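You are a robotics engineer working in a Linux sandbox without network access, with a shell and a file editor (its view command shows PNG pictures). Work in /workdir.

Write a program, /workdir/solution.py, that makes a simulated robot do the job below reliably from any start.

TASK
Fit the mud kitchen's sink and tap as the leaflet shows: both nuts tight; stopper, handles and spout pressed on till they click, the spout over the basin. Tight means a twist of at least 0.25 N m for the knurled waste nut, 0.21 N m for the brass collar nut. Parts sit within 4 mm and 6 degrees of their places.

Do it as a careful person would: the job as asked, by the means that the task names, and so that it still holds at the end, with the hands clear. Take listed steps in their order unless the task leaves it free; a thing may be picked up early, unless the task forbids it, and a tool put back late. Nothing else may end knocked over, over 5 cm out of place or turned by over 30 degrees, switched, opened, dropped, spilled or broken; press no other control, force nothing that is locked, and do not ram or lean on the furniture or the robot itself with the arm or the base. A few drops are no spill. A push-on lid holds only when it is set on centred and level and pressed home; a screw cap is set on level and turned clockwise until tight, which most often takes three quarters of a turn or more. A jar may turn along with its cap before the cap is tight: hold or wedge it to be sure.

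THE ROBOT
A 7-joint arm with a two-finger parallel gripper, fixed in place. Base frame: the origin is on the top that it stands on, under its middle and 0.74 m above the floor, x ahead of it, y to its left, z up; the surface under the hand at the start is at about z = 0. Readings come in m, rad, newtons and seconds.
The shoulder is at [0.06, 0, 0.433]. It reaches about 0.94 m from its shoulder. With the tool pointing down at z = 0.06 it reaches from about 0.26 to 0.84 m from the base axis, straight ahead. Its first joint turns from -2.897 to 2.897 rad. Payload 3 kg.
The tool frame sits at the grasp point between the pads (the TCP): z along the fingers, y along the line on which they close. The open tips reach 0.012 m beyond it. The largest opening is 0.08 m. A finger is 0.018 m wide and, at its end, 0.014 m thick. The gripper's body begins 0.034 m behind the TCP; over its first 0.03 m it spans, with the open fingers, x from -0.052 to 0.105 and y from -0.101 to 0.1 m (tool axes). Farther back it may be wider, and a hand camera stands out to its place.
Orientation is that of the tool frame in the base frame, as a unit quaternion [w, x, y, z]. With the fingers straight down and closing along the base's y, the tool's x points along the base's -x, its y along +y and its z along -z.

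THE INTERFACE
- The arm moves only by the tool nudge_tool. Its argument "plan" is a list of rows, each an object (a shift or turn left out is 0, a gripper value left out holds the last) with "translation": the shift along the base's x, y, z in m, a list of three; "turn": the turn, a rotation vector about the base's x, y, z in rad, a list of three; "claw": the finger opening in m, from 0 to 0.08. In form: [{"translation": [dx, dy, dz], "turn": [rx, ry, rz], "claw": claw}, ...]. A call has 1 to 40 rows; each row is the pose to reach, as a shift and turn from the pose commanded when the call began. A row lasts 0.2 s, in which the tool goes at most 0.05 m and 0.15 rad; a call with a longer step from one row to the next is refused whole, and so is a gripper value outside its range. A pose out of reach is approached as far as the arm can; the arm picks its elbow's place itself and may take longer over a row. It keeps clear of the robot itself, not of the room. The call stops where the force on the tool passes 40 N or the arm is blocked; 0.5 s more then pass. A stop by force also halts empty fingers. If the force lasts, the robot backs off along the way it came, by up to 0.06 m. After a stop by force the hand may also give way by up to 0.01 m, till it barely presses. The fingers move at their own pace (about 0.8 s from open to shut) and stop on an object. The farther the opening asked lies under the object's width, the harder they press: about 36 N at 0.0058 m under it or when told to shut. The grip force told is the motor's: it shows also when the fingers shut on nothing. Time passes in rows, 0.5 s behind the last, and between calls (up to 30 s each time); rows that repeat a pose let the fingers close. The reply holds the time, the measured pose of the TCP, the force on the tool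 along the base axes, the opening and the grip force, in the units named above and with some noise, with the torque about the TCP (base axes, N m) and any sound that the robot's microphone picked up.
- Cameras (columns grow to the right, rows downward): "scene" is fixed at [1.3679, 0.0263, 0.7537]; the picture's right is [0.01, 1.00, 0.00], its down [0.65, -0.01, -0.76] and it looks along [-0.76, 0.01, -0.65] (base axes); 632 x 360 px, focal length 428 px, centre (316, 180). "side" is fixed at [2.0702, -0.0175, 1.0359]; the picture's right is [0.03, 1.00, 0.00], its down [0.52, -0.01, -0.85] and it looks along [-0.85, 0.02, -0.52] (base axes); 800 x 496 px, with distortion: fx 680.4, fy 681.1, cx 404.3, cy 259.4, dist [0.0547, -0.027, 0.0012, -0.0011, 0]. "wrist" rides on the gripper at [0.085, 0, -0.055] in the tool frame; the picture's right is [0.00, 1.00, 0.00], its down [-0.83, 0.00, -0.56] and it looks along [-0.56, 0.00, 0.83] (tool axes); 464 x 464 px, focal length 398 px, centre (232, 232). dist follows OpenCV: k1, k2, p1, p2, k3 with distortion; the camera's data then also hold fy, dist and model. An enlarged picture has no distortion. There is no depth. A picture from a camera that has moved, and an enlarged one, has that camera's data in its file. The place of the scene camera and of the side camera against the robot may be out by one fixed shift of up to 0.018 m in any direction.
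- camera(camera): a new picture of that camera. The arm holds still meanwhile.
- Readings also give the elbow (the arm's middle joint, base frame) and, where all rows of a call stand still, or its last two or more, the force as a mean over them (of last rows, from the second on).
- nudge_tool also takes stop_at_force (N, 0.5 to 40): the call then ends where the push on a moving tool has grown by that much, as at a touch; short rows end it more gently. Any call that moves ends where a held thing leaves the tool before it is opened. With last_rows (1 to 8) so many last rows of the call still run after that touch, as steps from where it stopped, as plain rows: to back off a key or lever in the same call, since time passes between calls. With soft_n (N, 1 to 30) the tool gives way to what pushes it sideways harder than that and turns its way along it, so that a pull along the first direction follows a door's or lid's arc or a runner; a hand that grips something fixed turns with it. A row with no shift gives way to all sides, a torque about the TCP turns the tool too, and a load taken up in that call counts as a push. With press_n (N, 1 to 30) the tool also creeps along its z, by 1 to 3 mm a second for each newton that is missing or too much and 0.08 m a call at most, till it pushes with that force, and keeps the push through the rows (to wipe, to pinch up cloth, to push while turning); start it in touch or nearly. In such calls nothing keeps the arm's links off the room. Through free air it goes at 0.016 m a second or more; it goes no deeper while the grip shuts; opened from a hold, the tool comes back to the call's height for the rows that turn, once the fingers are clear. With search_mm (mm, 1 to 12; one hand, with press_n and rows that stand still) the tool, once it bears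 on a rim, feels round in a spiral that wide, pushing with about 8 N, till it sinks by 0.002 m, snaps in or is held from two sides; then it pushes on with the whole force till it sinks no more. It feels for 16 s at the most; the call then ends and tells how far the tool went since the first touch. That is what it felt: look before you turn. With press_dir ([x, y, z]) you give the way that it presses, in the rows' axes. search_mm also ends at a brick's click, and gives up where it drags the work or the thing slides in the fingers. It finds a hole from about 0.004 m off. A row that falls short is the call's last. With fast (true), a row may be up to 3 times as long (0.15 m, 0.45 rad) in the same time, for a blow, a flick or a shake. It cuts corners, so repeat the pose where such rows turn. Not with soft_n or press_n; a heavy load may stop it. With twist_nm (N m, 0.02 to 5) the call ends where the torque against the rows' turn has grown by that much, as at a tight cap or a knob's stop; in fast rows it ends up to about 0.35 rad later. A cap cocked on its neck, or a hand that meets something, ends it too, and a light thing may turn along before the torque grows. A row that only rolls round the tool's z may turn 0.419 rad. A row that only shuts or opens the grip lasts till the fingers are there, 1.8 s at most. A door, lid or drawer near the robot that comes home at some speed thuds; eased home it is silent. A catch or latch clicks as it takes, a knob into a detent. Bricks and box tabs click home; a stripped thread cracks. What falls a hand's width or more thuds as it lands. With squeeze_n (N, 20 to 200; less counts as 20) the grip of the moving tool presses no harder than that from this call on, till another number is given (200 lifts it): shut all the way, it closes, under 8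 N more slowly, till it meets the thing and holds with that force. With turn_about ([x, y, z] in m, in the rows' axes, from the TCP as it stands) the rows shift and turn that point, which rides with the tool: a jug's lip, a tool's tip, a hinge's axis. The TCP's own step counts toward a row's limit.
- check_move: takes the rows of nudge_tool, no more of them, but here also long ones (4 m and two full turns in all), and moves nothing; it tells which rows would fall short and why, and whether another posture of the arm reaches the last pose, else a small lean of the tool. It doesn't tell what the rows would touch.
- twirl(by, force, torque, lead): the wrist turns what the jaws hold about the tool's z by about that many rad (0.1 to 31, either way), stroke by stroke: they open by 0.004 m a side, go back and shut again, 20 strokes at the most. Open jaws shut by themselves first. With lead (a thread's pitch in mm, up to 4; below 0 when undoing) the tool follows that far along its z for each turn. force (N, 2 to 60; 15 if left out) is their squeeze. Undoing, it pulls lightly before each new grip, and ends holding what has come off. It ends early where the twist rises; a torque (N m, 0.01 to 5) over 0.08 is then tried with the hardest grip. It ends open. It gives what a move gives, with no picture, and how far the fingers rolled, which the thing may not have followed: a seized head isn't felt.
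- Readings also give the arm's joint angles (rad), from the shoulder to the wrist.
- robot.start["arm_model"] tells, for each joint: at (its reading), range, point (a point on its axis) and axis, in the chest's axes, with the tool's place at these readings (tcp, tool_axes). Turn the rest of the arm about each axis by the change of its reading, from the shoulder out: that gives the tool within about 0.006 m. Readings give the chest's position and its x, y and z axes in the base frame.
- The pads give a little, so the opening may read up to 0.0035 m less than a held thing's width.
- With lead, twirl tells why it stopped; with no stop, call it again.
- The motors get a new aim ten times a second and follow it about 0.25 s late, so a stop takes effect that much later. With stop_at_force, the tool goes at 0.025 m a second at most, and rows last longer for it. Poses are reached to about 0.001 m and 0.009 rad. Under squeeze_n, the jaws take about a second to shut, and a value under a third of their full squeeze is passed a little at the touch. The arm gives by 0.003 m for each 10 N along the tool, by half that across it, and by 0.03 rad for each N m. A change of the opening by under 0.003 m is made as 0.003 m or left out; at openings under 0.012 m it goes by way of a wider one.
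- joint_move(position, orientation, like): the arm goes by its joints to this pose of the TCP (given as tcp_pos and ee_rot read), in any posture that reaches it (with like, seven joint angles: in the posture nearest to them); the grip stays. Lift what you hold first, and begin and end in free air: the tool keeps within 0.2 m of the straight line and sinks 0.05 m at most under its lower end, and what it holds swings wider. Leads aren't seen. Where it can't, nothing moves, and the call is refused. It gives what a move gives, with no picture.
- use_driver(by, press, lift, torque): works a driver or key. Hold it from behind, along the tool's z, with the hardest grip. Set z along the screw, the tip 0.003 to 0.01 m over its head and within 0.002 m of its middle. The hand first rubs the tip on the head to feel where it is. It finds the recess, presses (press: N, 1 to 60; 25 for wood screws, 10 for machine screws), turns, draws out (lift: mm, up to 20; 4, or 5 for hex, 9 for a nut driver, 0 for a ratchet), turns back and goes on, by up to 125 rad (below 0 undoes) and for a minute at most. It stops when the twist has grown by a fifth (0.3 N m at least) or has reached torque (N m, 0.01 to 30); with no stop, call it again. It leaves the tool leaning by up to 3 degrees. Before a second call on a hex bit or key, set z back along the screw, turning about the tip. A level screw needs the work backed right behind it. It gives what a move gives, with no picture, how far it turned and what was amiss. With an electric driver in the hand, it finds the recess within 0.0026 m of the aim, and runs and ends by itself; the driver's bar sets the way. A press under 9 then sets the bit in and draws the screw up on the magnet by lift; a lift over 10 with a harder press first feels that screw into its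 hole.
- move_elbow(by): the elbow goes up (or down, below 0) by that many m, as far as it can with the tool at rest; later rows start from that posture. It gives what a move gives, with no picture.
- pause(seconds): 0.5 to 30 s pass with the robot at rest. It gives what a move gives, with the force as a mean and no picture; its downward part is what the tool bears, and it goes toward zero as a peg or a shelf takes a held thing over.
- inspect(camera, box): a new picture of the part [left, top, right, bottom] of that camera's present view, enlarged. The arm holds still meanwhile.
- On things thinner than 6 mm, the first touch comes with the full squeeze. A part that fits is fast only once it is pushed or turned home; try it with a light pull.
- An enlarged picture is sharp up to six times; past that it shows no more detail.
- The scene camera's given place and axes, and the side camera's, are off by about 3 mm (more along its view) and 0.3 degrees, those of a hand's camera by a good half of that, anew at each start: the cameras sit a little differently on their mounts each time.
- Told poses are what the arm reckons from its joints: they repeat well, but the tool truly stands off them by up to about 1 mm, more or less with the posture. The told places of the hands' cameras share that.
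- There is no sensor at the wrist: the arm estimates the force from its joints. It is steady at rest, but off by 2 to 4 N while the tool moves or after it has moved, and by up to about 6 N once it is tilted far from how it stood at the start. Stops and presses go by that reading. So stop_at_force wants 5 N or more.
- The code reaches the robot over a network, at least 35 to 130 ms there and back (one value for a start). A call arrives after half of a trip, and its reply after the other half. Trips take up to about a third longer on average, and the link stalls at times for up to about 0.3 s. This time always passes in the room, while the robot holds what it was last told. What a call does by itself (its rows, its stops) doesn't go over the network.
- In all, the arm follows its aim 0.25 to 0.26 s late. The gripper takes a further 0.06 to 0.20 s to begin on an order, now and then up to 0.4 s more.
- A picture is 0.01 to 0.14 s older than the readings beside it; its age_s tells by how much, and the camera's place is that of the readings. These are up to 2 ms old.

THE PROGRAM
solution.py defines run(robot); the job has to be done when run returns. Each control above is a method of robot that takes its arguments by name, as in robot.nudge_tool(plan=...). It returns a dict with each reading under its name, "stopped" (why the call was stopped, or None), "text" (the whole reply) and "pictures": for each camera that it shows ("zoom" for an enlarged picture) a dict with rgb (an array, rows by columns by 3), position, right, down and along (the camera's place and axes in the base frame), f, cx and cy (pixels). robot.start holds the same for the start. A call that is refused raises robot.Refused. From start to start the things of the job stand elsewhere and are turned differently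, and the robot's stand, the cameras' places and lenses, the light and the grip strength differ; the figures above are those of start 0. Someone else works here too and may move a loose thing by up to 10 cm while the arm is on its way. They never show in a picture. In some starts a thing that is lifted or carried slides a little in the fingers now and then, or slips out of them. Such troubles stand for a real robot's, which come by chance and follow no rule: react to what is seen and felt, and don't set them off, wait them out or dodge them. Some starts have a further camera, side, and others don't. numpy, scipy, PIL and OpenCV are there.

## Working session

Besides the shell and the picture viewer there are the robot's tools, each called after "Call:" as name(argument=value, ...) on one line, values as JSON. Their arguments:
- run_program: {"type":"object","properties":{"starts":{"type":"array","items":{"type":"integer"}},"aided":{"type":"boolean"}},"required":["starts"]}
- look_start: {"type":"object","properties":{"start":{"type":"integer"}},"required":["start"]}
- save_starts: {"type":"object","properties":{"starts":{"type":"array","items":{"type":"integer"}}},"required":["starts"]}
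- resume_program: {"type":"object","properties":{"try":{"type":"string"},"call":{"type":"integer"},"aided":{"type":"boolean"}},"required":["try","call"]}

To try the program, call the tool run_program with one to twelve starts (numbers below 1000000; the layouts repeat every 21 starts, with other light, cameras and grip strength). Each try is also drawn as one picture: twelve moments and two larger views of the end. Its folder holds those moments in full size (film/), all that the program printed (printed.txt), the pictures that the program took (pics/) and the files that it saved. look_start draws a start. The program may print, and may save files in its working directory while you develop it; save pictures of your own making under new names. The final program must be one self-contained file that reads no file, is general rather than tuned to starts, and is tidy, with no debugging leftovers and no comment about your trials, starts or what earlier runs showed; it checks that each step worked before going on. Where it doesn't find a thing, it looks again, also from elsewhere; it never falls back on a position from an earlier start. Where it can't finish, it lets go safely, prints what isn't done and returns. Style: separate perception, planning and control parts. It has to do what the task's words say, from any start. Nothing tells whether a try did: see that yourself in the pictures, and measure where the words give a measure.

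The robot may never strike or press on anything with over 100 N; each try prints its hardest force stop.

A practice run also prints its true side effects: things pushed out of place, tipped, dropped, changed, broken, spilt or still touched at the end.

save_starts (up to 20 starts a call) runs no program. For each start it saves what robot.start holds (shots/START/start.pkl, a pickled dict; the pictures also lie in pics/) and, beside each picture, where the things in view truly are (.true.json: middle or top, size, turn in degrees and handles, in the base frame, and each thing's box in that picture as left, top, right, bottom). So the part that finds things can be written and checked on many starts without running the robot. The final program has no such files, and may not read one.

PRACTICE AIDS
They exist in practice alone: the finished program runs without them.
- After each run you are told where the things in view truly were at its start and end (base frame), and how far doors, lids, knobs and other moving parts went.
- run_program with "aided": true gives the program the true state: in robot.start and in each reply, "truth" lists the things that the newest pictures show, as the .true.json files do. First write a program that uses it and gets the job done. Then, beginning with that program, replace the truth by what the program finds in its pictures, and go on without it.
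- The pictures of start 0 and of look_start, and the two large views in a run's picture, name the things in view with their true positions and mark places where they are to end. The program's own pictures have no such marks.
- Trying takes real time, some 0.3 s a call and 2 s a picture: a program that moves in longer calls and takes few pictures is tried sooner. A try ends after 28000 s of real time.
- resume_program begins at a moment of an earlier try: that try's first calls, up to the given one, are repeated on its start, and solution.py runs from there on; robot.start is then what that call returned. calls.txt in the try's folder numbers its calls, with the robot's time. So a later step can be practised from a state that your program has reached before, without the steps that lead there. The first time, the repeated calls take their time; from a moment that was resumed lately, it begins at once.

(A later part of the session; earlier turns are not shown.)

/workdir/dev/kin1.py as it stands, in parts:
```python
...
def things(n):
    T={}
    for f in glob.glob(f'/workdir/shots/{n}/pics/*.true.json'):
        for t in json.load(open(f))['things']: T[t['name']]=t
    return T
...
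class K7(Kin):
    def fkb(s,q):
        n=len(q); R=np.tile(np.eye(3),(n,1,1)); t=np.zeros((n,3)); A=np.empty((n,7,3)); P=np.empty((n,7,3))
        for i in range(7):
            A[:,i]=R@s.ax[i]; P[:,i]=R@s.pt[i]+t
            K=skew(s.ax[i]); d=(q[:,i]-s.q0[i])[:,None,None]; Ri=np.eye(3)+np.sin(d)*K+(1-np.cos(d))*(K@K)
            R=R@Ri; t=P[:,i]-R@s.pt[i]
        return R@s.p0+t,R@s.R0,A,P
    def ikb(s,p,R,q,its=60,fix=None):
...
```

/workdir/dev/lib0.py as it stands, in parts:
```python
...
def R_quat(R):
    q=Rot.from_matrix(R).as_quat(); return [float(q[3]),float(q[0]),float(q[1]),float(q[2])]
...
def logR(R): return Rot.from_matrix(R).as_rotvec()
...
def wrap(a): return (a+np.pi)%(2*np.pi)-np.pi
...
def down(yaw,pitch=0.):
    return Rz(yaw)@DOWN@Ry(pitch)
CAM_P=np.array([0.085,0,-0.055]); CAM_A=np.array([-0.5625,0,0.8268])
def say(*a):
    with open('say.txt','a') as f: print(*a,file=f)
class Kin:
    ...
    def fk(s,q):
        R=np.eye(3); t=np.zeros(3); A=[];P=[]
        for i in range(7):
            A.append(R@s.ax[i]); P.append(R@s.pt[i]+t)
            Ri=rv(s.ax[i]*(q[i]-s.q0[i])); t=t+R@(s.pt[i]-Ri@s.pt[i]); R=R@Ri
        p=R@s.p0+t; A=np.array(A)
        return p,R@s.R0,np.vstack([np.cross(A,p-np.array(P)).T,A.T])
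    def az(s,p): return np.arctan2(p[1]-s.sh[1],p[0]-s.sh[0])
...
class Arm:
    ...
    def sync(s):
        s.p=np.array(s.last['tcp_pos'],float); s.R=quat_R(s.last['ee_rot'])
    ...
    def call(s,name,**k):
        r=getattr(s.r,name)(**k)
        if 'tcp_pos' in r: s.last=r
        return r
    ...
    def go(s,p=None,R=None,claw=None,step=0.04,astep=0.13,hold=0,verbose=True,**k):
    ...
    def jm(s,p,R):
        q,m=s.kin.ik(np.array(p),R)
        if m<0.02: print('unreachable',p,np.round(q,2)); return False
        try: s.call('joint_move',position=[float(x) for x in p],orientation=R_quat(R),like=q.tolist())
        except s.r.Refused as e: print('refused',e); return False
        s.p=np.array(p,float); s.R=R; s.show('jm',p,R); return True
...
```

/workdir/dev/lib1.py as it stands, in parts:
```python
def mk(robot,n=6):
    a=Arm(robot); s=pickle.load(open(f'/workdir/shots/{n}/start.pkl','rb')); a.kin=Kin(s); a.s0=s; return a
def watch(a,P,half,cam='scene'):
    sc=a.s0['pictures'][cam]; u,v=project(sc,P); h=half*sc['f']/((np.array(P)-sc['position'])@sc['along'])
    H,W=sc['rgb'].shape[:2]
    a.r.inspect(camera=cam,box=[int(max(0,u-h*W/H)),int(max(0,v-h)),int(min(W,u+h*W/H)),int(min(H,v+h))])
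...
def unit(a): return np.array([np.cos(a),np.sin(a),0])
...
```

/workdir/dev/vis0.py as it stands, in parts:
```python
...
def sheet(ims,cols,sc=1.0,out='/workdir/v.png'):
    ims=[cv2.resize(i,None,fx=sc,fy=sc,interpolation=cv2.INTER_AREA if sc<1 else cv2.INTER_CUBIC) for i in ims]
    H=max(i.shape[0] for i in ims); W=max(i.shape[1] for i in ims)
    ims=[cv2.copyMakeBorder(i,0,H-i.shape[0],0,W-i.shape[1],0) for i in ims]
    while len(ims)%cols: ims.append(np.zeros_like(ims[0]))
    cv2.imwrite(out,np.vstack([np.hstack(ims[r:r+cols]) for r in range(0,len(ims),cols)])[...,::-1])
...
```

View /workdir/v.png

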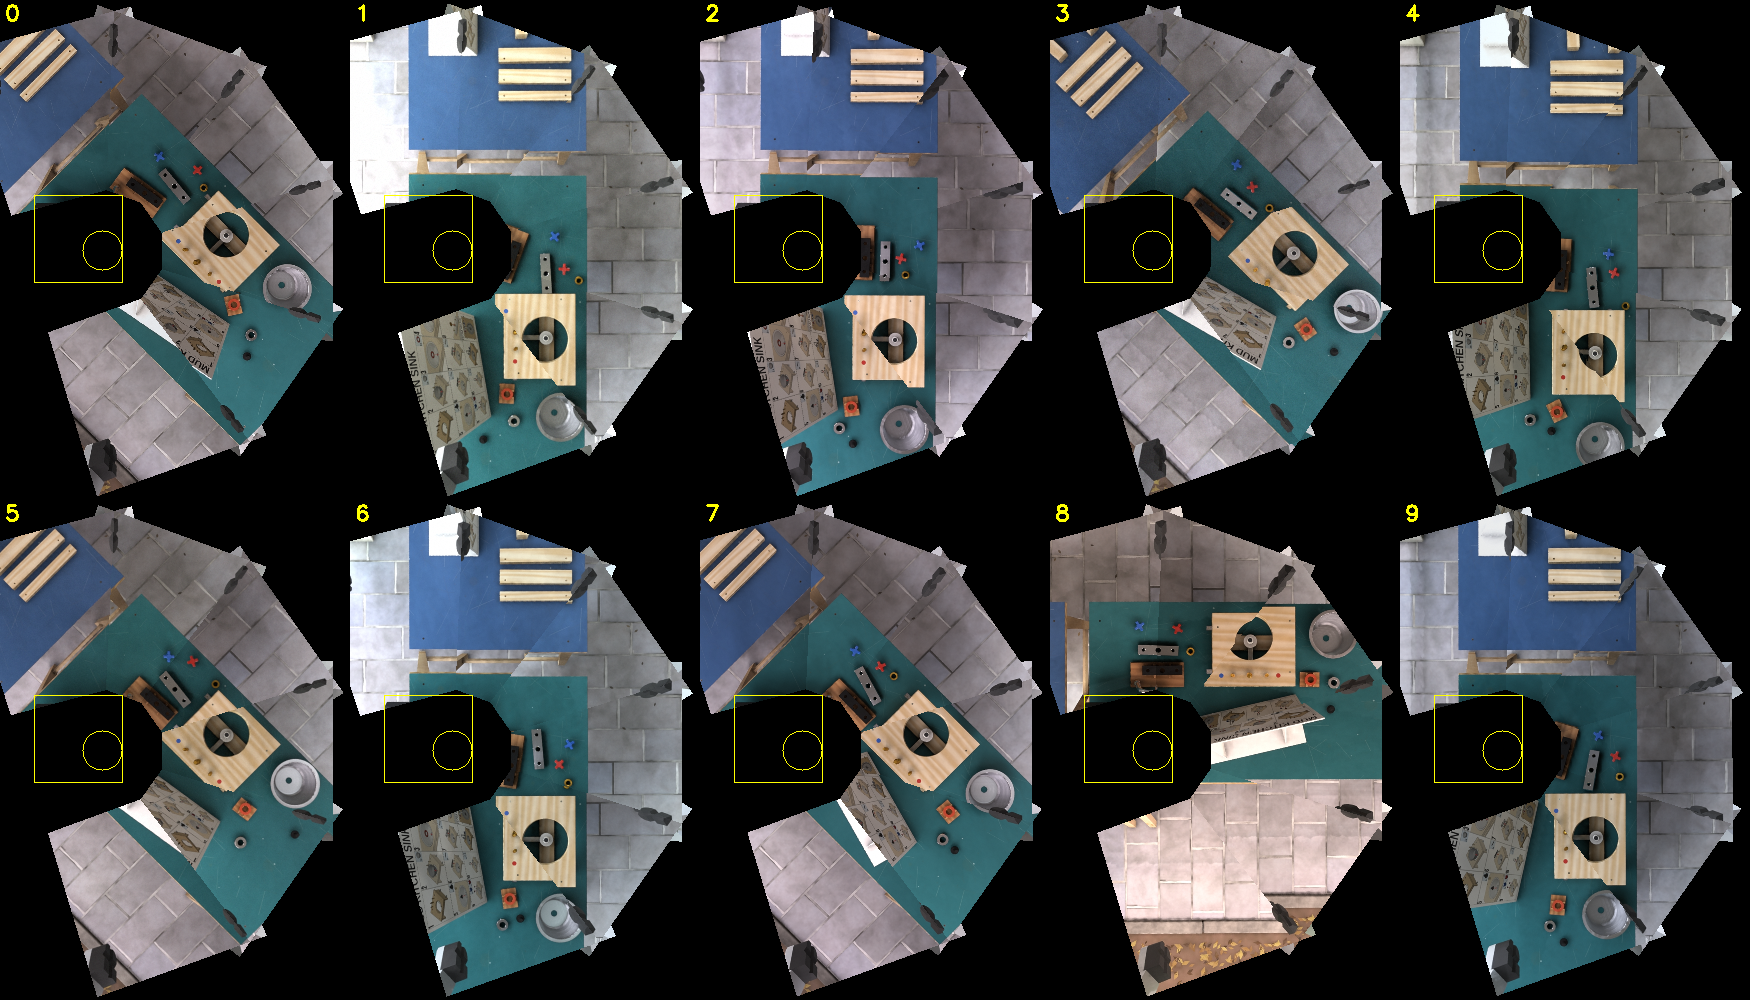

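```bash
cd /workdir; df -h . | tail -1; cat > dev/n2.py <<'E'
import sys; sys.path.insert(0,'/workdir/dev')
from kin1 import *
for n in range(20):
    s=pickle.load(open(f'/workdir/shots/{n}/start.pkl','rb')); k=K7(s); T=things(n)
    if 'swan neck spout' not in T or 'black tap gasket' not in T: print(n,'missing'); continue
    sp=T['swan neck spout']; g=T['black tap gasket']
    ya=np.radians(g['yaw']); u=np.array([np.cos(ya),np.sin(ya),0]); d=np.array(sp['centre'])-g['centre']
    if d@u<0: u=-u
    ris=np.array(sp['centre'])+u*0.0405; ris[2]=0.092
    gr=np.array(g['centre'])-u*0.045
    rel=ris-k.sh; az=np.arctan2(rel[1],rel[0])
    out=f"{n:2d} riser {np.round(ris[:2],3)} r {np.hypot(*rel[:2]):.3f} az {np.degrees(az):.0f} u-az {np.degrees(wrap(np.arctan2(u[1],u[0])-az)):.0f} gasket r {np.hypot(*(gr-k.sh)[:2]):.3f} start {np.round(s['tcp_pos'],2)}"
    print(out)
E
python dev/n2.py
```

```text
/dev/vda        252G  2.0G   80G   3% /
 0 riser [0.116 0.254] r 0.260 az 77 u-az 67 gasket r 0.289 start [0.36 0.35 0.31]
 1 riser [0.28  0.069] r 0.231 az 17 u-az 53 gasket r 0.231 start [ 0.27 -0.31  0.32]
 2 riser [0.264 0.076] r 0.218 az 21 u-az 68 gasket r 0.259 start [ 0.52 -0.01  0.41]
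 3 riser [0.194 0.172] r 0.218 az 52 u-az 88 gasket r 0.300 start [0.4  0.15 0.39]
 4 riser [0.251 0.03 ] r 0.193 az 9 u-az 78 gasket r 0.259 start [ 0.19 -0.43  0.41]
 5 riser [0.17  0.223] r 0.249 az 64 u-az 73 gasket r 0.296 start [0.4  0.37 0.39]
 6 riser [0.258 0.05 ] r 0.204 az 14 u-az 68 gasket r 0.247 start [ 0.33 -0.36  0.38]
 7 riser [0.167 0.212] r 0.237 az 63 u-az 71 gasket r 0.281 start [0.45 0.19 0.38]
 8 riser [-0.001  0.27 ] r 0.277 az 103 u-az 78 gasket r 0.332 start [0.48 0.09 0.34]
 9 riser [0.28  0.083] r 0.235 az 21 u-az 53 gasket r 0.238 start [ 0.35 -0.36  0.34]
10 riser [0.184 0.103] r 0.161 az 40 u-az 179 gasket r 0.309 start [0.1  0.44 0.41]
11 riser [0.041 0.267] r 0.267 az 94 u-az 88 gasket r 0.343 start [0.29 0.45 0.31]
12 riser [-0.006  0.263] r 0.271 az 104 u-az 72 gasket r 0.312 start [0.55 0.02 0.4 ]
13 riser [0.052 0.286] r 0.286 az 92 u-az 80 gasket r 0.345 start [0.09 0.44 0.39]
14 riser [-0.001  0.258] r 0.265 az 103 u-az 76 gasket r 0.316 start [0.43 0.01 0.33]
15 riser [0.188 0.151] r 0.198 az 50 u-az 93 gasket r 0.292 start [ 0.47 -0.11  0.32]
16 riser [0.263 0.043] r 0.208 az 12 u-az 83 gasket r 0.282 start [ 0.44 -0.2   0.41]
17 riser [0.195 0.043] r 0.141 az 18 u-az 149 gasket r 0.293 start [ 0.46 -0.12  0.38]
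18 riser [0.284 0.062] r 0.232 az 16 u-az 45 gasket r 0.215 start [ 0.43 -0.22  0.32]
19 riser [0.243 0.024] r 0.184 az 7 u-az 93 gasket r 0.279 start [ 0.47 -0.05  0.33]
```

```bash
cd /workdir; cat > dev/n3.py <<'E'
import sys; sys.path.insert(0,'/workdir/dev')
from kin1 import *
for n in (6,17,10,13,18):
    s=pickle.load(open(f'/workdir/shots/{n}/start.pkl','rb')); k=K7(s); T=things(n)
    sp=T['swan neck spout']; g=T['black tap gasket']
    ya=np.radians(g['yaw']); u=np.array([np.cos(ya),np.sin(ya),0]); d=np.array(sp['centre'])-g['centre']
    if d@u<0: u=-u
    ris=np.array(sp['centre'])+u*0.0405
    yaw=np.arctan2(-u[1],-u[0]); R=down(yaw); az=k.az(ris)
    print('start',n,'yaw-az',np.degrees(wrap(yaw-az)).round())
    for z in (0.092,0.2,0.3):
      ris[2]=z
      for q5 in (-2.6,-2.2,-1.8,-1.4,1.4,1.8,2.2,2.6):
        q=np.array([[az,0.3,0,2.7,q5,0.1,wrap(az-yaw-q5*s_+0.785)-0.785] for s_ in (1,-1)])
        q,ok=k.ikb(ris,R,q,100,fix=4)
        if ok.any():
            q=q[ok][:1]; m=np.minimum(q-k.lim[:,0],k.lim[:,1]-q).min(1); pp,RR,A,P=k.fkb(q)
            print('  z',z,np.round(q[0],2),'m %.2f'%m[0],'elbow',np.round(P[0,3],2),'W',np.round(P[0,4],2))
E
python dev/n3.py
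```

```text
start 6 yaw-az -112.0
  z 0.092 [-0.05  0.43  0.06  2.75 -2.6   0.05 -1.96] m 0.26 elbow [ 0.27 -0.    0.69] W [0.33 0.01 0.3 ]
  z 0.092 [-0.64  0.46  0.44  2.86 -2.2   0.23 -2.6 ] m 0.18 elbow [ 0.25 -0.09  0.68] W [ 0.29 -0.03  0.3 ]
  z 0.092 [ 1.13  0.46 -0.44  2.86  2.2   0.23  0.24] m 0.18 elbow [0.18 0.17 0.68] W [0.25 0.14 0.3 ]
  z 0.092 [ 0.54  0.43 -0.06  2.75  2.6   0.05 -0.4 ] m 0.26 elbow [0.24 0.1  0.69] W [0.3  0.13 0.3 ]
  z 0.2 [ 1.61  0.18 -1.55  2.84 -2.6  -0.35 -1.89] m 0.20 elbow [0.14 0.06 0.74] W [0.34 0.01 0.41]
  z 0.2 [ 1.66  0.36 -1.7   2.92 -2.2  -0.45 -2.37] m 0.12 elbow [0.13 0.11 0.73] W [ 0.31 -0.02  0.41]
  z 0.2 [-1.17  0.36  1.7   2.92  2.2  -0.45  0.  ] m 0.12 elbow [ 0.17 -0.06  0.73] W [0.27 0.14 0.41]
  z 0.2 [-1.11  0.18  1.55  2.84  2.6  -0.35 -0.48] m 0.20 elbow [ 0.16 -0.01  0.74] W [0.31 0.12 0.41]
start 17 yaw-az -31.0
  z 0.092 [-0.41  0.42  0.3   2.94 -2.6   0.24 -3.58] m 0.07 elbow [ 0.25 -0.06  0.69] W [ 0.26 -0.01  0.3 ]
  z 0.092 [ 1.03  0.42 -0.3   2.94  2.6   0.24 -1.63] m 0.10 elbow [0.18 0.16 0.69] W [0.22 0.13 0.3 ]
  z 0.2 [ 2.37  0.21 -2.34  3.03 -2.6  -0.29 -3.41] m 0.00 elbow [0.09 0.05 0.75] W [0.27 0.   0.41]
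  z 0.2 [-1.75  0.21  2.34  3.03  2.6  -0.29 -1.79] m 0.00 elbow [ 0.12 -0.02  0.75] W [0.23 0.12 0.41]
start 10 yaw-az -1.0
  z 0.092 [ 1.26  0.42 -0.22  2.88  2.6   0.17 -2.23] m 0.16 elbow [0.14 0.19 0.69] W [0.18 0.19 0.3 ]
  z 0.2 [-1.18  0.18  2.11  2.97  2.6  -0.31 -2.36] m 0.06 elbow [0.13 0.01 0.75] W [0.19 0.19 0.41]
start 13 yaw-az -100.0
  z 0.092 [ 1.62  0.52 -0.16  2.5  -2.6  -0.16 -2.06] m 0.26 elbow [0.06 0.23 0.67] W [0.1  0.36 0.3 ]
  z 0.092 [ 1.61  0.49 -0.23  2.58 -2.2  -0.13 -2.54] m 0.44 elbow [0.07 0.22 0.67] W [0.13 0.33 0.3 ]
  z 0.092 [ 1.31  0.44 -0.01  2.7  -1.8  -0.   -3.05] m 0.34 elbow [0.12 0.2  0.68] W [0.14 0.28 0.3 ]
  z 0.092 [ 2.32  0.72 -0.88  2.73 -1.4  -0.55 -3.2 ] m 0.03 elbow [-0.06  0.23  0.63] W [0.14 0.27 0.3 ]
  z 0.092 [ 0.88  0.72  0.88  2.73  1.4  -0.55  0.39] m 0.03 elbow [0.17 0.23 0.63] W [-0.03  0.26  0.3 ]
  z 0.092 [ 1.9   0.44  0.    2.7   1.8  -0.    0.24] m 0.34 elbow [-0.01  0.2   0.68] W [-0.04  0.28  0.3 ]
  z 0.092 [ 1.6   0.49  0.23  2.58  2.2  -0.13 -0.27] m 0.44 elbow [0.04 0.22 0.67] W [-0.03  0.32  0.3 ]
  z 0.092 [ 1.58  0.52  0.16  2.5   2.6  -0.16 -0.75] m 0.26 elbow [0.05 0.23 0.67] W [-0.    0.35  0.3 ]
  z 0.2 [ 2.37  0.29 -0.92  2.57 -2.6  -0.45 -2.02] m 0.12 elbow [0.01 0.14 0.72] W [0.1  0.36 0.41]
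  z 0.2 [ 2.67  0.47 -1.29  2.64 -2.2  -0.57 -2.45] m 0.01 elbow [-0.05  0.15  0.7 ] W [0.13 0.33 0.41]
  z 0.2 [ 0.53  0.47  1.29  2.64  2.2  -0.57 -0.35] m 0.01 elbow [0.16 0.15 0.7 ] W [-0.03  0.33  0.41]
  z 0.2 [ 0.83  0.29  0.92  2.57  2.6  -0.45 -0.78] m 0.12 elbow [0.1  0.15 0.72] W [-0.    0.36  0.41]
start 18 yaw-az -135.0
  z 0.092 [ 0.11  0.45 -0.03  2.67 -2.6  -0.03 -1.52] m 0.26 elbow [0.27 0.02 0.68] W [0.36 0.02 0.3 ]
  z 0.092 [-0.23  0.43  0.16  2.76 -2.2   0.08 -2.09] m 0.27 elbow [ 0.26 -0.03  0.69] W [ 0.33 -0.01  0.3 ]
  z 0.092 [ 0.77  0.43 -0.16  2.76  2.2   0.08  0.5 ] m 0.27 elbow [0.22 0.13 0.69] W [0.28 0.15 0.3 ]
  z 0.092 [ 0.43  0.45  0.03  2.67  2.6  -0.03 -0.06] m 0.26 elbow [0.25 0.09 0.68] W [0.33 0.14 0.3 ]
  z 0.2 [ 1.35  0.2  -1.25  2.75 -2.6  -0.38 -1.47] m 0.19 elbow [0.16 0.07 0.74] W [0.36 0.03 0.41]
  z 0.2 [ 1.54  0.39 -1.52  2.82 -2.2  -0.48 -1.93] m 0.09 elbow [0.15 0.12 0.72] W [ 0.34 -0.    0.41]
  z 0.2 [-1.    0.39  1.53  2.82  2.2  -0.48  0.34] m 0.09 elbow [ 0.2  -0.06  0.72] W [0.3  0.15 0.41]
  z 0.2 [-0.81  0.2   1.25  2.75  2.6  -0.38 -0.12] m 0.19 elbow [ 0.18 -0.01  0.74] W [0.34 0.13 0.41]
```

```bash
cd /workdir; cat > dev/e1.py <<'E'
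def ikf(k,p,R,q,fix):
    q=np.array(q,float); idx=[i for i in range(7) if i!=fix]
    for it in range(100):
        pp,RR,J=k.fk(q); e=np.r_[p-pp,logR(R@RR.T)]
        if np.abs(e).max()<1e-4: return q
        d=np.linalg.solve(J[:,idx].T@J[:,idx]+1e-4*np.eye(6),J[:,idx].T@e); q[idx]+=d*min(1,0.3/np.abs(d).max())
    say('no ik'); return q
def run(robot):
    a=mk(robot,6); k=a.kin
    def st(t): say(t,'t',a.last['clock'],np.round(a.pos,3),np.round(a.last['joint angles'],2),a.last['stopped'],[l for l in a.last['text'].split('\n') if 'reach' in l or 'short' in l])
    ris=np.array([0.258,0.05,0]); u=unit(np.radians(82)); yaw=np.radians(82-180); R=down(yaw); az=k.az(ris); sh=k.sh*[1,1,0]
    a.go([*a.p[:2],0.42],verbose=False)
    a.jm(sh+unit(az)*0.38+Z*0.30,R); st('std')
    p=sh+unit(az)*0.27+Z*0.19
    q=ikf(k,p,R,[az,0.3,0,2.7,2.5,0.0,-0.4],4); say(np.round(q,2))
    a.call('joint_move',position=p.tolist(),orientation=R_quat(R),like=q.tolist()); a.sync(); st('flip'); watch(a,p,0.35)
    for P in (ris+Z*0.19,ris+Z*0.15,ris+Z*0.14,ris+Z*0.19,sh+unit(az)*0.27+Z*0.19,sh+unit(az)*0.32+Z*0.2,sh+unit(az)*0.38+Z*0.25,sh+unit(az)*0.42+Z*0.3,sh+unit(az)*0.32+Z*0.2,ris+Z*0.19):
        a.go(P,R,step=0.02,verbose=False); st('go')
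    watch(a,p,0.35)
E
cat dev/lib0.py dev/lib1.py dev/e1.py > solution.py
```

```text
(no output)
```

Call:
run_program(starts=[6])

```text
start 6: the program ran to its end; ended at 22 s after 15 calls; force stops 0; side effects: none; picture: runs/028_start6/film.png
truly, at the start (base frame, m): small steel basin middle [0.474, -0.654, 0.031], turned 86.0 degrees; red waste seal middle [0.289, -0.59, 0.018], turned 98.0 degrees; black tap gasket middle [0.292, -0.055, 0.023], turned 82.0 degrees; chrome tap bridge middle [0.396, 0.01, 0.01], turned 95.0 degrees; knurled waste nut middle [0.259, -0.696, 0.009], turned 88.0 degrees; black sink stopper middle [0.333, -0.673, 0.015], turned 124.0 degrees; brass collar nut middle [0.517, -0.129, 0.007], turned 101.0 degrees; red tap handle middle [0.483, -0.052, 0.013], turned 47.0 degrees; blue tap handle middle [0.524, 0.028, 0.013], turned 120.0 degrees; swan neck spout middle [0.252, 0.01, 0.069], turned -8.0 degrees; leaflet middle [0.065, -0.417, 0.133], turned 100.0 degrees; ribbed seal rest middle [0.289, -0.59, 0.008], turned 98.0 degrees
truly, at the end (base frame, m): small steel basin middle [0.474, -0.654, 0.031], turned 86.0 degrees; red waste seal middle [0.289, -0.59, 0.018], turned 98.0 degrees; black tap gasket middle [0.292, -0.055, 0.023], turned 82.0 degrees; chrome tap bridge middle [0.396, 0.01, 0.01], turned 95.0 degrees; knurled waste nut middle [0.259, -0.696, 0.009], turned 88.0 degrees; black sink stopper middle [0.333, -0.673, 0.015], turned 124.0 degrees; brass collar nut middle [0.517, -0.129, 0.007], turned 101.0 degrees; red tap handle middle [0.483, -0.052, 0.013], turned 47.0 degrees; blue tap handle middle [0.524, 0.028, 0.013], turned 120.0 degrees; swan neck spout middle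 [0.252, 0.01, 0.069], turned -8.0 degrees; tap parts board middle [0.274, -0.032, 0.015], turned 82.0 degrees
```

```bash
cd /workdir; cat $(ls -d runs/* | tail -1)/say.txt
```

```text
jm [428.9  92.7 300.5] e [ 0.5 -0.3  0.5] r [ 1 -4  2] F [1.7, -0.5, -0.9] M [-0.06, -0.05, 0.13] w 0.0799 0.0
std t 5.4 [0.429 0.093 0.3  ] [ 0.19 -0.28  0.06  2.76  0.03  0.66  1.94] None []
[-0.56  0.29  0.98  2.64  2.5  -0.41 -0.43]
flip t 10.0 [0.321 0.066 0.19 ] [-0.59  0.3   1.02  2.65  2.46 -0.42 -0.39] None []
go t 11.4 [0.258 0.05  0.19 ] [-0.81  0.16  1.23  2.82  2.65 -0.31 -0.54] None []
go t 12.6 [0.258 0.05  0.15 ] [-0.14  0.22  0.69  2.88  2.22 -0.16  0.03] None []
go t 13.3 [0.259 0.05  0.14 ] [ 0.17  0.22  0.41  2.89  2.15 -0.1   0.12] None []
go t 14.6 [0.258 0.05  0.19 ] [-0.92  0.2   1.39  2.85  2.49 -0.33 -0.34] None []
go t 16.0 [0.322 0.066 0.19 ] [-0.71  0.38  1.16  2.66  2.31 -0.47 -0.24] None []
go t 17.1 [0.372 0.079 0.2  ] [-0.63  0.46  1.07  2.48  2.35 -0.58 -0.34] None []
go t 18.4 [0.401 0.086 0.225] [-0.2   0.31  0.53  2.31  2.85 -0.57 -0.88] None ['out of reach, approached as far as the arm can: row 3 (row 3: joint 5, 6 at its end (1 is at the shoulder); short by 0.018 m and 0.0 rad)']
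go t 19.1 [0.403 0.086 0.227] [-0.2   0.3   0.53  2.32  2.85 -0.57 -0.88] None ['out of reach, approached as far as the arm can: row 1 (row 1: joint 5, 6 at its end (1 is at the shoulder); short by 0.014 m and 0.0 rad)']
go t 20.3 [0.37  0.078 0.2  ] [-0.32  0.32  0.67  2.44  2.71 -0.48 -0.71] None []
go t 22.0 [0.258 0.05  0.19 ] [-0.65  0.11  1.02  2.8   2.81 -0.29 -0.75] None []
```

```bash
cd /workdir; cat > dev/n4.py <<'E'
import sys; sys.path.insert(0,'/workdir/dev')
from kin1 import *
s=pickle.load(open(f'/workdir/shots/6/start.pkl','rb')); k=K7(s)
rs=np.arange(0.14,0.36,0.02)
for pitch in (0,0.5,0.8,1.0):
  print('pitch',pitch); print('      ',' '.join('%8.2f'%r for r in rs))
  for z in (0.03,0.06,0.09,0.12,0.16,0.2,0.25,0.3,0.35):
    row=[]
    for r in rs:
        p=np.array([0.06+r,0,z]); R=down(0,pitch); k.lim2=k.lim.copy(); k.lim=k.lim+[-1,1]
        q,ok=k.ikb(p,R,np.array([[0,0.3,0,2.6,0,0.6+pitch*0,0.]]),100,fix=2); k.lim=k.lim2
        m=np.minimum(q-k.lim[:,0],k.lim[:,1]-q)[0]
        row.append('%5.2f(%d)'%(m.min(),m.argmin()+1) if ok[0] else '    --  ')
    print('%.2f  '%z,' '.join(row))
E
python dev/n4.py; grep -n "reach\|short" runs/01[6-9]_start6/say.txt | cut -c1-330 | head
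```

```text
pitch 0
           0.14     0.16     0.18     0.20     0.22     0.24     0.26     0.28     0.30     0.32     0.34
0.03   -0.36(6) -0.26(6) -0.18(6) -0.10(6) -0.02(6)  0.05(6)  0.11(6)  0.18(6)  0.23(6)  0.28(4)  0.33(4)
0.06   -0.30(6) -0.20(6) -0.10(6) -0.04(4) -0.00(4)  0.04(4)  0.08(4)  0.13(4)  0.17(4)  0.22(4)  0.28(4)
0.09   -0.21(4) -0.18(4) -0.15(4) -0.11(4) -0.07(4) -0.03(4)  0.02(4)  0.07(4)  0.12(4)  0.17(4)  0.23(4)
0.12   -0.30(4) -0.26(4) -0.22(4) -0.18(4) -0.13(4) -0.08(4) -0.03(4)  0.02(4)  0.08(4)  0.13(4)  0.19(4)
0.16   -0.43(4) -0.37(4) -0.31(4) -0.26(4) -0.20(4) -0.14(4) -0.09(4) -0.03(4)  0.03(4)  0.09(4)  0.15(4)
0.20       --   -0.46(4) -0.38(4) -0.31(4) -0.24(4) -0.18(4) -0.12(4) -0.06(4)  0.00(4)  0.06(4)  0.13(4)
0.25       --   -0.47(4) -0.38(4) -0.31(4) -0.24(4) -0.18(4) -0.12(4) -0.06(4)  0.00(4)  0.06(4)  0.12(4)
0.30   -0.40(4) -0.35(4) -0.30(4) -0.24(4) -0.19(4) -0.13(4) -0.08(4) -0.02(4)  0.04(4)  0.10(4)  0.15(4)
0.35   -0.24(4) -0.21(4) -0.18(4) -0.14(4) -0.10(4) -0.05(4) -0.00(4)  0.05(4)  0.10(4)  0.16(4)  0.21(4)
pitch 0.5
           0.14     0.16     0.18     0.20     0.22     0.24     0.26     0.28     0.30     0.32     0.34
0.03    0.09(4)  0.13(4)  0.18(4)  0.22(4)  0.27(4)  0.32(4)  0.38(4)  0.43(4)  0.49(4)  0.55(4)  0.61(4)
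0.06    0.02(4)  0.07(4)  0.12(4)  0.17(4)  0.22(4)  0.27(4)  0.33(4)  0.39(4)  0.45(4)  0.50(4)  0.57(4)
0.09   -0.03(4)  0.02(4)  0.07(4)  0.12(4)  0.18(4)  0.23(4)  0.29(4)  0.35(4)  0.41(4)  0.47(4)  0.53(4)
0.12   -0.08(4) -0.03(4)  0.03(4)  0.08(4)  0.14(4)  0.20(4)  0.26(4)  0.32(4)  0.38(4)  0.44(4)  0.50(4)
0.16   -0.13(4) -0.07(4) -0.01(4)  0.05(4)  0.11(4)  0.17(4)  0.23(4)  0.29(4)  0.35(4)  0.41(4)  0.48(4)
0.20   -0.15(4) -0.09(4) -0.03(4)  0.03(4)  0.09(4)  0.15(4)  0.21(4)  0.28(4)  0.34(4)  0.40(4)  0.47(4)
0.25   -0.14(4) -0.08(4) -0.02(4)  0.04(4)  0.10(4)  0.16(4)  0.22(4)  0.29(4)  0.35(4)  0.41(4)  0.48(4)
0.30   -0.08(4) -0.03(4)  0.03(4)  0.08(4)  0.14(4)  0.20(4)  0.26(4)  0.32(4)  0.38(4)  0.44(4)  0.51(4)
0.35    0.01(4)  0.05(4)  0.10(4)  0.15(4)  0.21(4)  0.26(4)  0.32(4)  0.38(4)  0.43(4)  0.49(4)  0.56(4)
pitch 0.8
           0.14     0.16     0.18     0.20     0.22     0.24     0.26     0.28     0.30     0.32     0.34
0.03    0.27(4)  0.32(4)  0.37(4)  0.42(4)  0.48(4)  0.53(4)  0.59(4)  0.65(4)  0.71(4)  0.78(4)  0.84(4)
0.06    0.21(4)  0.26(4)  0.32(4)  0.37(4)  0.43(4)  0.48(4)  0.54(4)  0.60(4)  0.67(4)  0.73(4)  0.80(4)
0.09    0.16(4)  0.21(4)  0.27(4)  0.33(4)  0.38(4)  0.44(4)  0.50(4)  0.57(4)  0.63(4)  0.70(4)  0.76(4)
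0.12    0.12(4)  0.17(4)  0.23(4)  0.29(4)  0.35(4)  0.41(4)  0.47(4)  0.53(4)  0.60(4)  0.67(4)  0.73(4)
0.16    0.07(4)  0.13(4)  0.19(4)  0.25(4)  0.31(4)  0.38(4)  0.44(4)  0.50(4)  0.57(4)  0.64(4)  0.71(4)
0.20    0.05(4)  0.11(4)  0.17(4)  0.23(4)  0.30(4)  0.36(4)  0.42(4)  0.49(4)  0.55(4)  0.62(4)  0.69(4)
0.25    0.05(4)  0.11(4)  0.17(4)  0.23(4)  0.30(4)  0.36(4)  0.42(4)  0.49(4)  0.55(4)  0.62(4)  0.69(4)
0.30    0.08(4)  0.14(4)  0.20(4)  0.26(4)  0.32(4)  0.38(4)  0.45(4)  0.51(4)  0.58(4)  0.64(4)  0.71(4)
0.35    0.14(4)  0.20(4)  0.25(4)  0.31(4)  0.37(4)  0.43(4)  0.49(4)  0.55(4)  0.62(4)  0.68(4)  0.75(4)
pitch 1.0
           0.14     0.16     0.18     0.20     0.22     0.24     0.26     0.28     0.30     0.32     0.34
0.03    0.41(4)  0.46(4)  0.51(4)  0.57(4)  0.63(4)  0.68(4)  0.75(4)  0.81(4)  0.87(4)  0.87(2)  0.85(2)
0.06    0.35(4)  0.40(4)  0.46(4)  0.52(4)  0.57(4)  0.63(4)  0.70(4)  0.76(4)  0.83(4)  0.90(4)  0.93(2)
0.09    0.30(4)  0.35(4)  0.41(4)  0.47(4)  0.53(4)  0.59(4)  0.65(4)  0.72(4)  0.79(4)  0.86(4)  0.93(4)
0.12    0.26(4)  0.31(4)  0.37(4)  0.43(4)  0.49(4)  0.55(4)  0.62(4)  0.68(4)  0.75(4)  0.82(4)  0.89(4)
0.16    0.21(4)  0.27(4)  0.33(4)  0.39(4)  0.45(4)  0.52(4)  0.58(4)  0.65(4)  0.72(4)  0.79(4)  0.86(4)
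0.20    0.18(4)  0.24(4)  0.30(4)  0.37(4)  0.43(4)  0.49(4)  0.56(4)  0.63(4)  0.70(4)  0.77(4)  0.84(4)
0.25    0.17(4)  0.23(4)  0.29(4)  0.35(4)  0.42(4)  0.48(4)  0.55(4)  0.62(4)  0.69(4)  0.76(4)  0.83(4)
0.30    0.18(4)  0.24(4)  0.31(4)  0.37(4)  0.43(4)  0.50(4)  0.56(4)  0.63(4)  0.70(4)  0.77(4)  0.84(4)
0.35    0.23(4)  0.28(4)  0.34(4)  0.41(4)  0.47(4)  0.53(4)  0.60(4)  0.66(4)  0.73(4)  0.80(4)  0.87(4)
runs/017_start6/say.txt:28:go [285.7 -97.5 144.9] e [ -0.3   0.1 -15.1] r [-2 -1  0] F [1.2, -0.2, 0.6] M [-0.1, -0.05, 0.06] w 0.037 31.7 out of reach, approached as far as the arm can: row 7 (row 7: joint 4 at its end (1 is at the shoulder); short
```

```bash
cd /workdir; python - <<'E'
import pickle,glob,sys
for r in sorted(glob.glob('runs/0[0-2]*_start6/log.pkl')):
    L=pickle.load(open(r,'rb')); print(r[5:8],[f"{i}:{e['tag']}" for i,e in enumerate(L)])
E
```

```text
005 ['0:w', '1:mid', '2:drain', '3:blue', '4:red', '5:w', '6:mid', '7:drain', '8:blue', '9:red', '10:w', '11:mid', '12:drain', '13:blue', '14:red', '15:w', '16:mid', '17:drain', '18:blue', '19:red']
006 ['0:fingers', '1:fingers', '2:fingers', '3:fingers', '4:spout', '5:spout', '6:spout']
007 ['0:pre', '1:held']
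008 ['0:pre', '1:held']
009 ['0:held', '1:held', '2:held', '3:held', '4:held', '5:held']
010 ['0:held', '1:held', '2:held', '3:held', '4:held']
011 ['0:pre', '1:shut', '2:lift', '3:hover', '4:down', '5:open']
012 ['0:open', '1:seal above', '2:seal pre', '3:seal shut', '4:seal lift']
013 ['0:seal hover', '1:seal hover2', '2:seal down', '3:seal open', '4:waste nut above', '5:waste nut pre', '6:waste nut shut', '7:waste nut lift', '8:nut hover', '9:nut hover2', '10:nut down']
014 ['0:pressed', '1:tw', '2:tw', '3:tw']
015 ['0:tw']
016 ['0:tight']
017 ['0:stopper above', '1:stopper above', '2:stopper pre', '3:stopper shut', '4:stopper lift', '5:st hover', '6:st hover2', '7:st down', '8:st open', '9:st after', '10:gasket above', '11:gasket pre', '12:gasket shut', '13:gasket lift']
018 ['0:g hover', '1:g hover', '2:g down', '3:g open', '4:g after', '5:bridge above', '6:bridge pre', '7:bridge shut', '8:bridge lift', '9:b hover', '10:b hover', '11:b down']
019 ['0:g hover', '1:g hover', '2:g down', '3:g open', '4:g after', '5:bridge above', '6:bridge pre', '7:bridge shut', '8:bridge lift', '9:b hover', '10:b hover', '11:b down']
020 ['0:g search', '1:g down', '2:g open', '3:g after', '4:bridge above', '5:bridge pre', '6:bridge shut', '7:bridge lift', '8:b hover', '9:b down']
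021 ['0:g down', '1:g open', '2:g after', '3:bridge above', '4:bridge pre', '5:bridge shut', '6:bridge lift', '7:b hover', '8:b down', '9:b after', '10:collar above', '11:collar pre', '12:collar shut', '13:collar lift', '14:c hover', '15:c down']
022 ['0:']
023 ['0:pushed', '1:after']Traceback (most recent call last):
  File "<stdin>", line 3, in <module>
KeyError: 'tag'
```

```bash
cd /workdir; python - <<'E'
import sys; sys.path.insert(0,'dev')
from vis0 import *
def L(r): return pickle.load(open(f'runs/{r:03d}_start6/log.pkl','rb'))
for r in (24,25): print(r,[f"{i}:{e.get('tag')}" for i,e in enumerate(L(r))])
sel=[(11,0),(11,3),(11,5),(12,1),(13,1),(13,4),(13,6),(13,9),(17,1),(17,6),(17,10),(19,1),(19,5),(19,10),(21,10),(21,14)]
sheet([L(r)[i]['pic']['rgb'] for r,i in sel],4,0.9)
E
```

```text
24 ['0:bridge above', '1:bridge pre', '2:bridge shut', '3:bridge lift', '4:b hover', '5:b down', '6:b after', '7:collar above', '8:collar pre', '9:collar shut', '10:collar lift', '11:c hover', '12:c down', '13:tw', '14:tw', '15:tw', '16:None', '17:None']
25 ['0:red tap above', '1:red tap pre', '2:red tap shut', '3:red tap lift', '4:h hover', '5:h down', '6:h open', '7:blue tap above', '8:blue tap pre', '9:blue tap shut', '10:blue tap lift', '11:h hover', '12:h down', '13:h open']
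```

View /workdir/v.png

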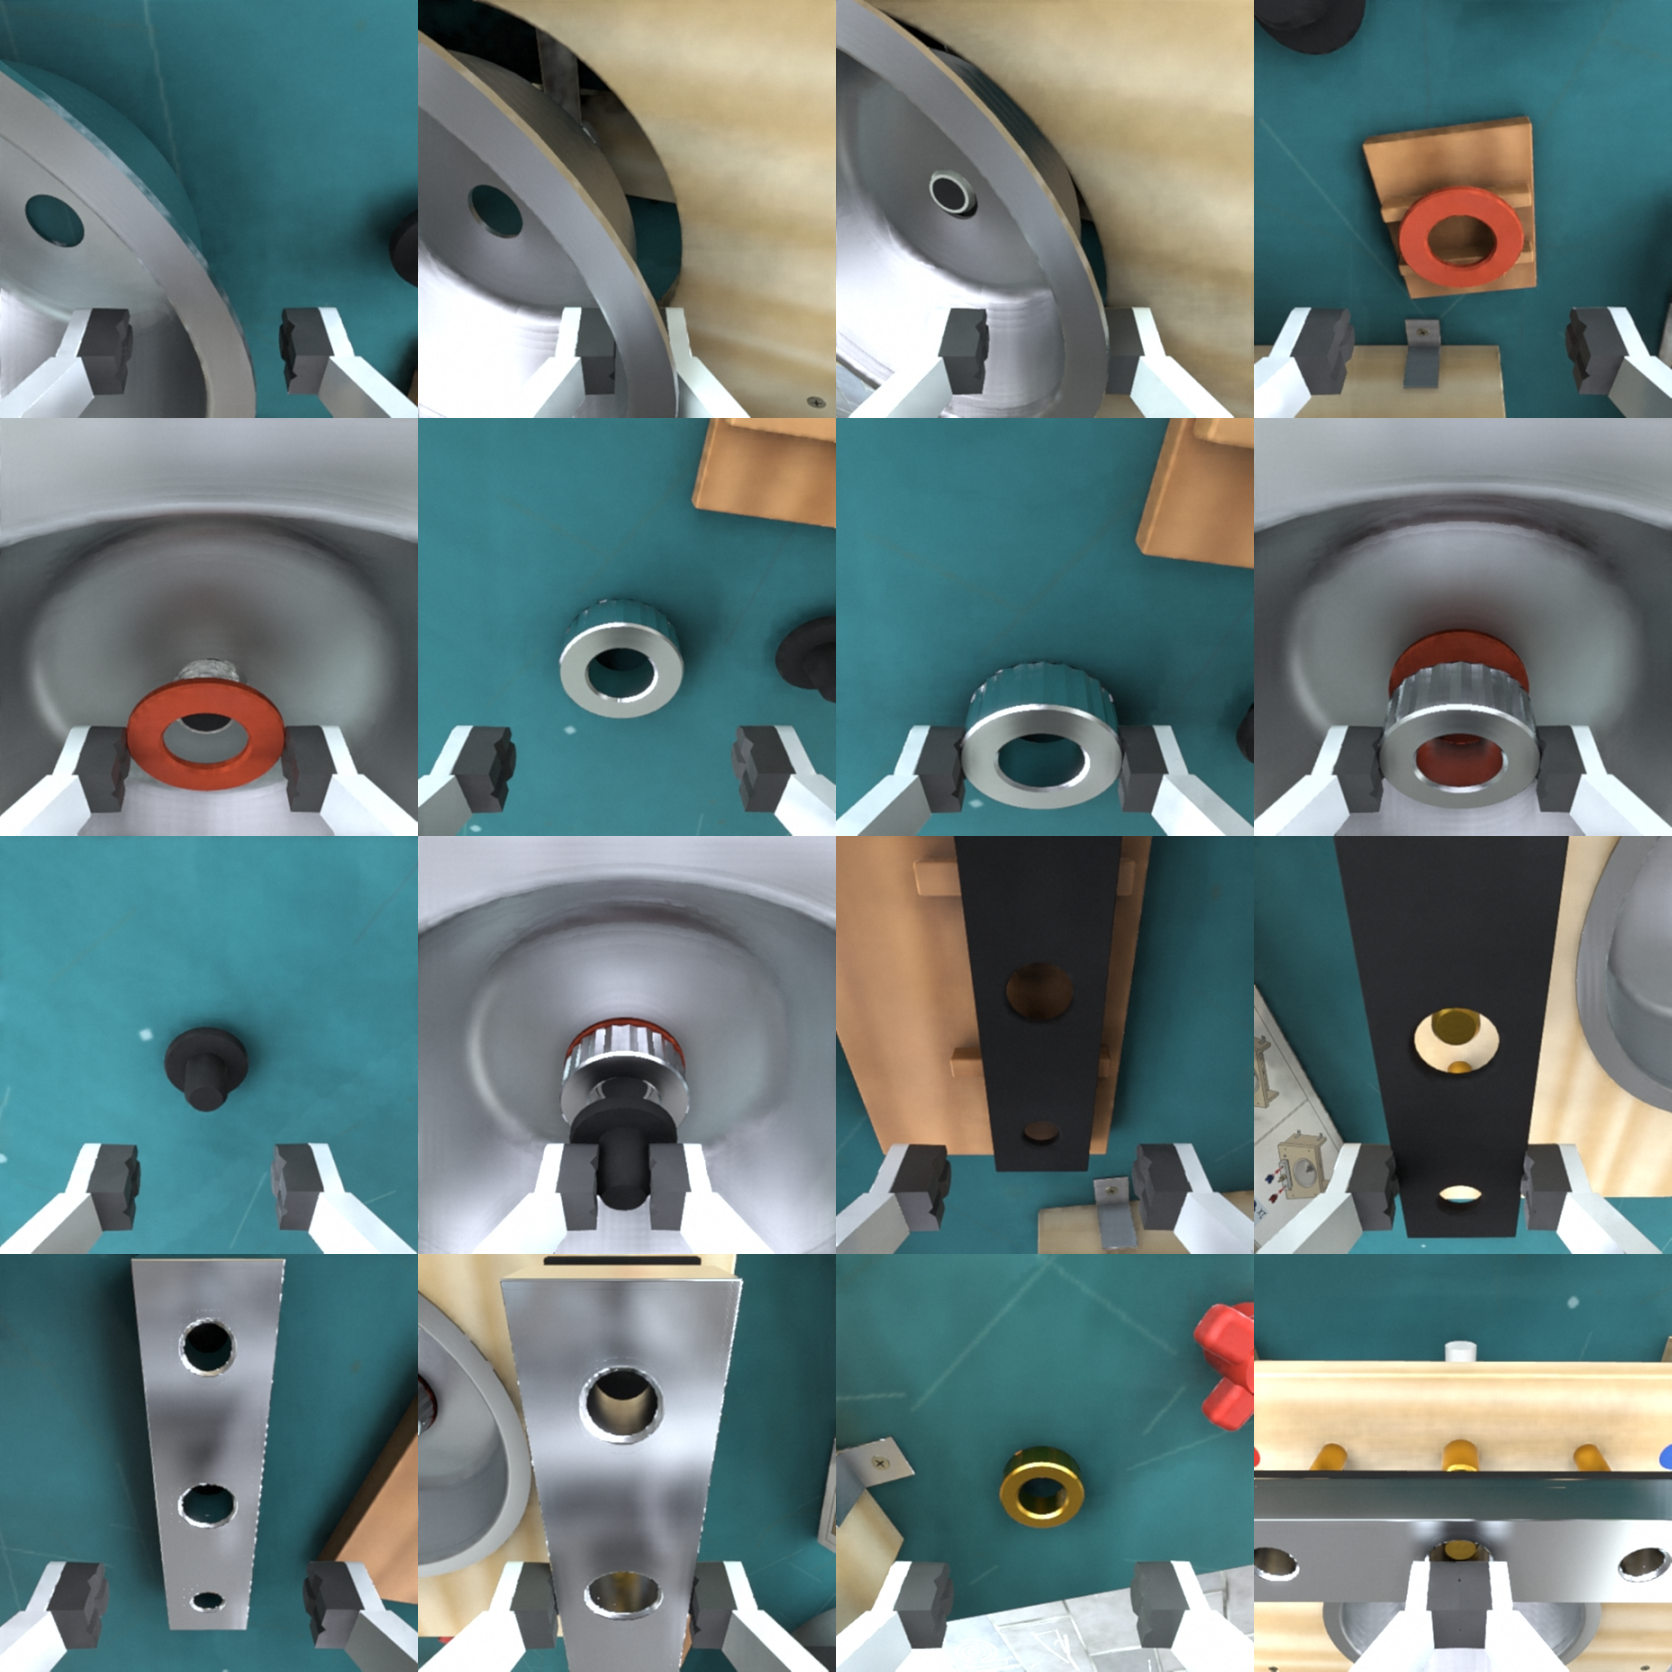

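```bash
cd /workdir; python - <<'E'
import sys; sys.path.insert(0,'dev')
from vis0 import *
np.set_printoptions(precision=2,suppress=True,linewidth=200)
for r in ('027_start3','013_start6','025_start6'):
    L=pickle.load(open(f'runs/{r}/log.pkl','rb')); print(r)
    for e in L:
        p=e['pic']; A=np.c_[p['right'],p['down'],p['along']]; u,_,vt=np.linalg.svd(A); A=u@vt
        print('  ',e.get('tag'),(p['position']-e['p']-e['R']@CAM_P)*1e3,logR(A@(e['R']@MOUNT).T)*1e3,p['age_s'])
E
python - <<'E'
import pickle
L=pickle.load(open('/workdir/runs/005_start6/log.pkl','rb'))
for e in L[:3]: print({k:(v if k!='rgb' else v.shape) for k,v in e['pic'].items()})
E
```

```text
027_start3
   -70 [-0.52  0.55  0.96] [-0.27  2.65 -0.72] 0.045
   -35 [-0.58  0.54  0.76] [-0.99  2.86 -2.31] 0.027
   0 [-0.67  0.5   0.33] [-0.14  2.06 -1.31] 0.036
   35 [-0.38  0.56  1.16] [-1.14  2.17 -1.23] 0.036
   70 [-0.88  0.49  0.73] [-0.18  1.89 -1.75] 0.028
   105 [-0.85  0.43  0.69] [ 0.09  2.36 -2.13] 0.017
013_start6
   seal hover [ 0.51 -0.84  0.97] [-1.91  1.68  1.82] 0.023
   seal hover2 [ 0.61 -0.87  0.97] [-1.77  1.64  0.43] 0.037
   seal down [ 0.61 -1.04  0.87] [-2.07  1.42  2.38] 0.037
   seal open [ 0.61 -1.04  0.87] [-2.1   1.42  2.43] 0.04
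   waste nut above [ 0.52 -1.08  1.  ] [-0.2   0.19  1.19] 0.046
   waste nut pre [ 0.82 -1.18  1.1 ] [-0.4   0.4   1.43] 0.036
   waste nut shut [ 0.82 -1.18  1.1 ] [-0.54  1.06  1.46] 0.049
   waste nut lift [ 0.52 -0.68  1.3 ] [-0.02  0.49  1.41] 0.036
   nut hover [ 0.18 -0.81  0.96] [-0.48 -0.39  1.82] 0.042
   nut hover2 [ 0.68 -1.11  0.86] [-0.48 -0.34  1.87] 0.046
   nut down [ 0.49 -1.11  1.23] [-0.49  1.75  1.65] 0.039
025_start6
   red tap above [ 0.05 -0.97  0.89] [-0.32  0.61  2.3 ] 0.037
   red tap pre [ 0.76 -1.17  0.86] [-0.56  2.1   2.28] 0.027
   red tap shut [ 0.76 -1.27  0.86] [-0.54  2.1   2.24] 0.047
   red tap lift [ 0.52 -0.83  0.86] [-2.45 -0.35  2.07] 0.023
   h hover [ 0.76 -1.16  1.11] [-1.95  1.98  2.13] 0.03
   h down [ 0.9  -1.41  0.99] [0.4  1.16 2.6 ] 0.046
   h open [ 0.9  -1.26  1.05] [-2.31  2.32  2.61] 0.042
   blue tap above [ 0.5  -1.03  0.69] [-0.17  0.08  0.83] 0.049
   blue tap pre [ 0.41 -0.84  1.05] [0.04 1.33 0.67] 0.029
   blue tap shut [ 0.31 -0.84  1.05] [0.02 1.22 0.68] 0.039
   blue tap lift [ 0.61 -1.24  1.35] [0.14 1.17 0.96] 0.025
   h hover [ 0.47 -0.87  1.4 ] [-2.59  1.04  0.22] 0.045
   h down [ 0.37 -0.97  1.2 ] [-2.67  1.14 -0.16] 0.038
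   h open [ 0.57 -0.87  1.3 ] [-2.34  1.01 -0.06] 0.048
{'position': array([ 0.3615, -0.3557,  0.4513]), 'right': array([ 0.6425,  0.7663, -0.0028]), 'down': array([ 0.7663, -0.6425, -0.0046]), 'along': array([-5.3e-03,  8.0e-04, -1.0e+00]), 'f': 397.8, 'cx': 232.0, 'cy': 232.0, 'age_s': 0.025, 'rgb': (464, 464, 3)}
{'position': array([ 0.3615, -0.3557,  0.4513]), 'right': array([ 0.6425,  0.7663, -0.0027]), 'down': array([ 0.7663, -0.6425, -0.0046]), 'along': array([-5.3e-03,  8.0e-04, -1.0e+00]), 'f': 1922.8, 'cx': 459.2, 'cy': 502.7, 'age_s': 0.051, 'rgb': (464, 464, 3)}
{'position': array([ 0.3615, -0.3557,  0.4513]), 'right': array([ 0.6425,  0.7663, -0.0027]), 'down': array([ 0.7663, -0.6425, -0.0046]), 'along': array([-5.3e-03,  9.0e-04, -1.0e+00]), 'f': 2675.1, 'cx': -87.4, 'cy': -147.9, 'age_s': 0.045, 'rgb': (464, 464, 3)}
```

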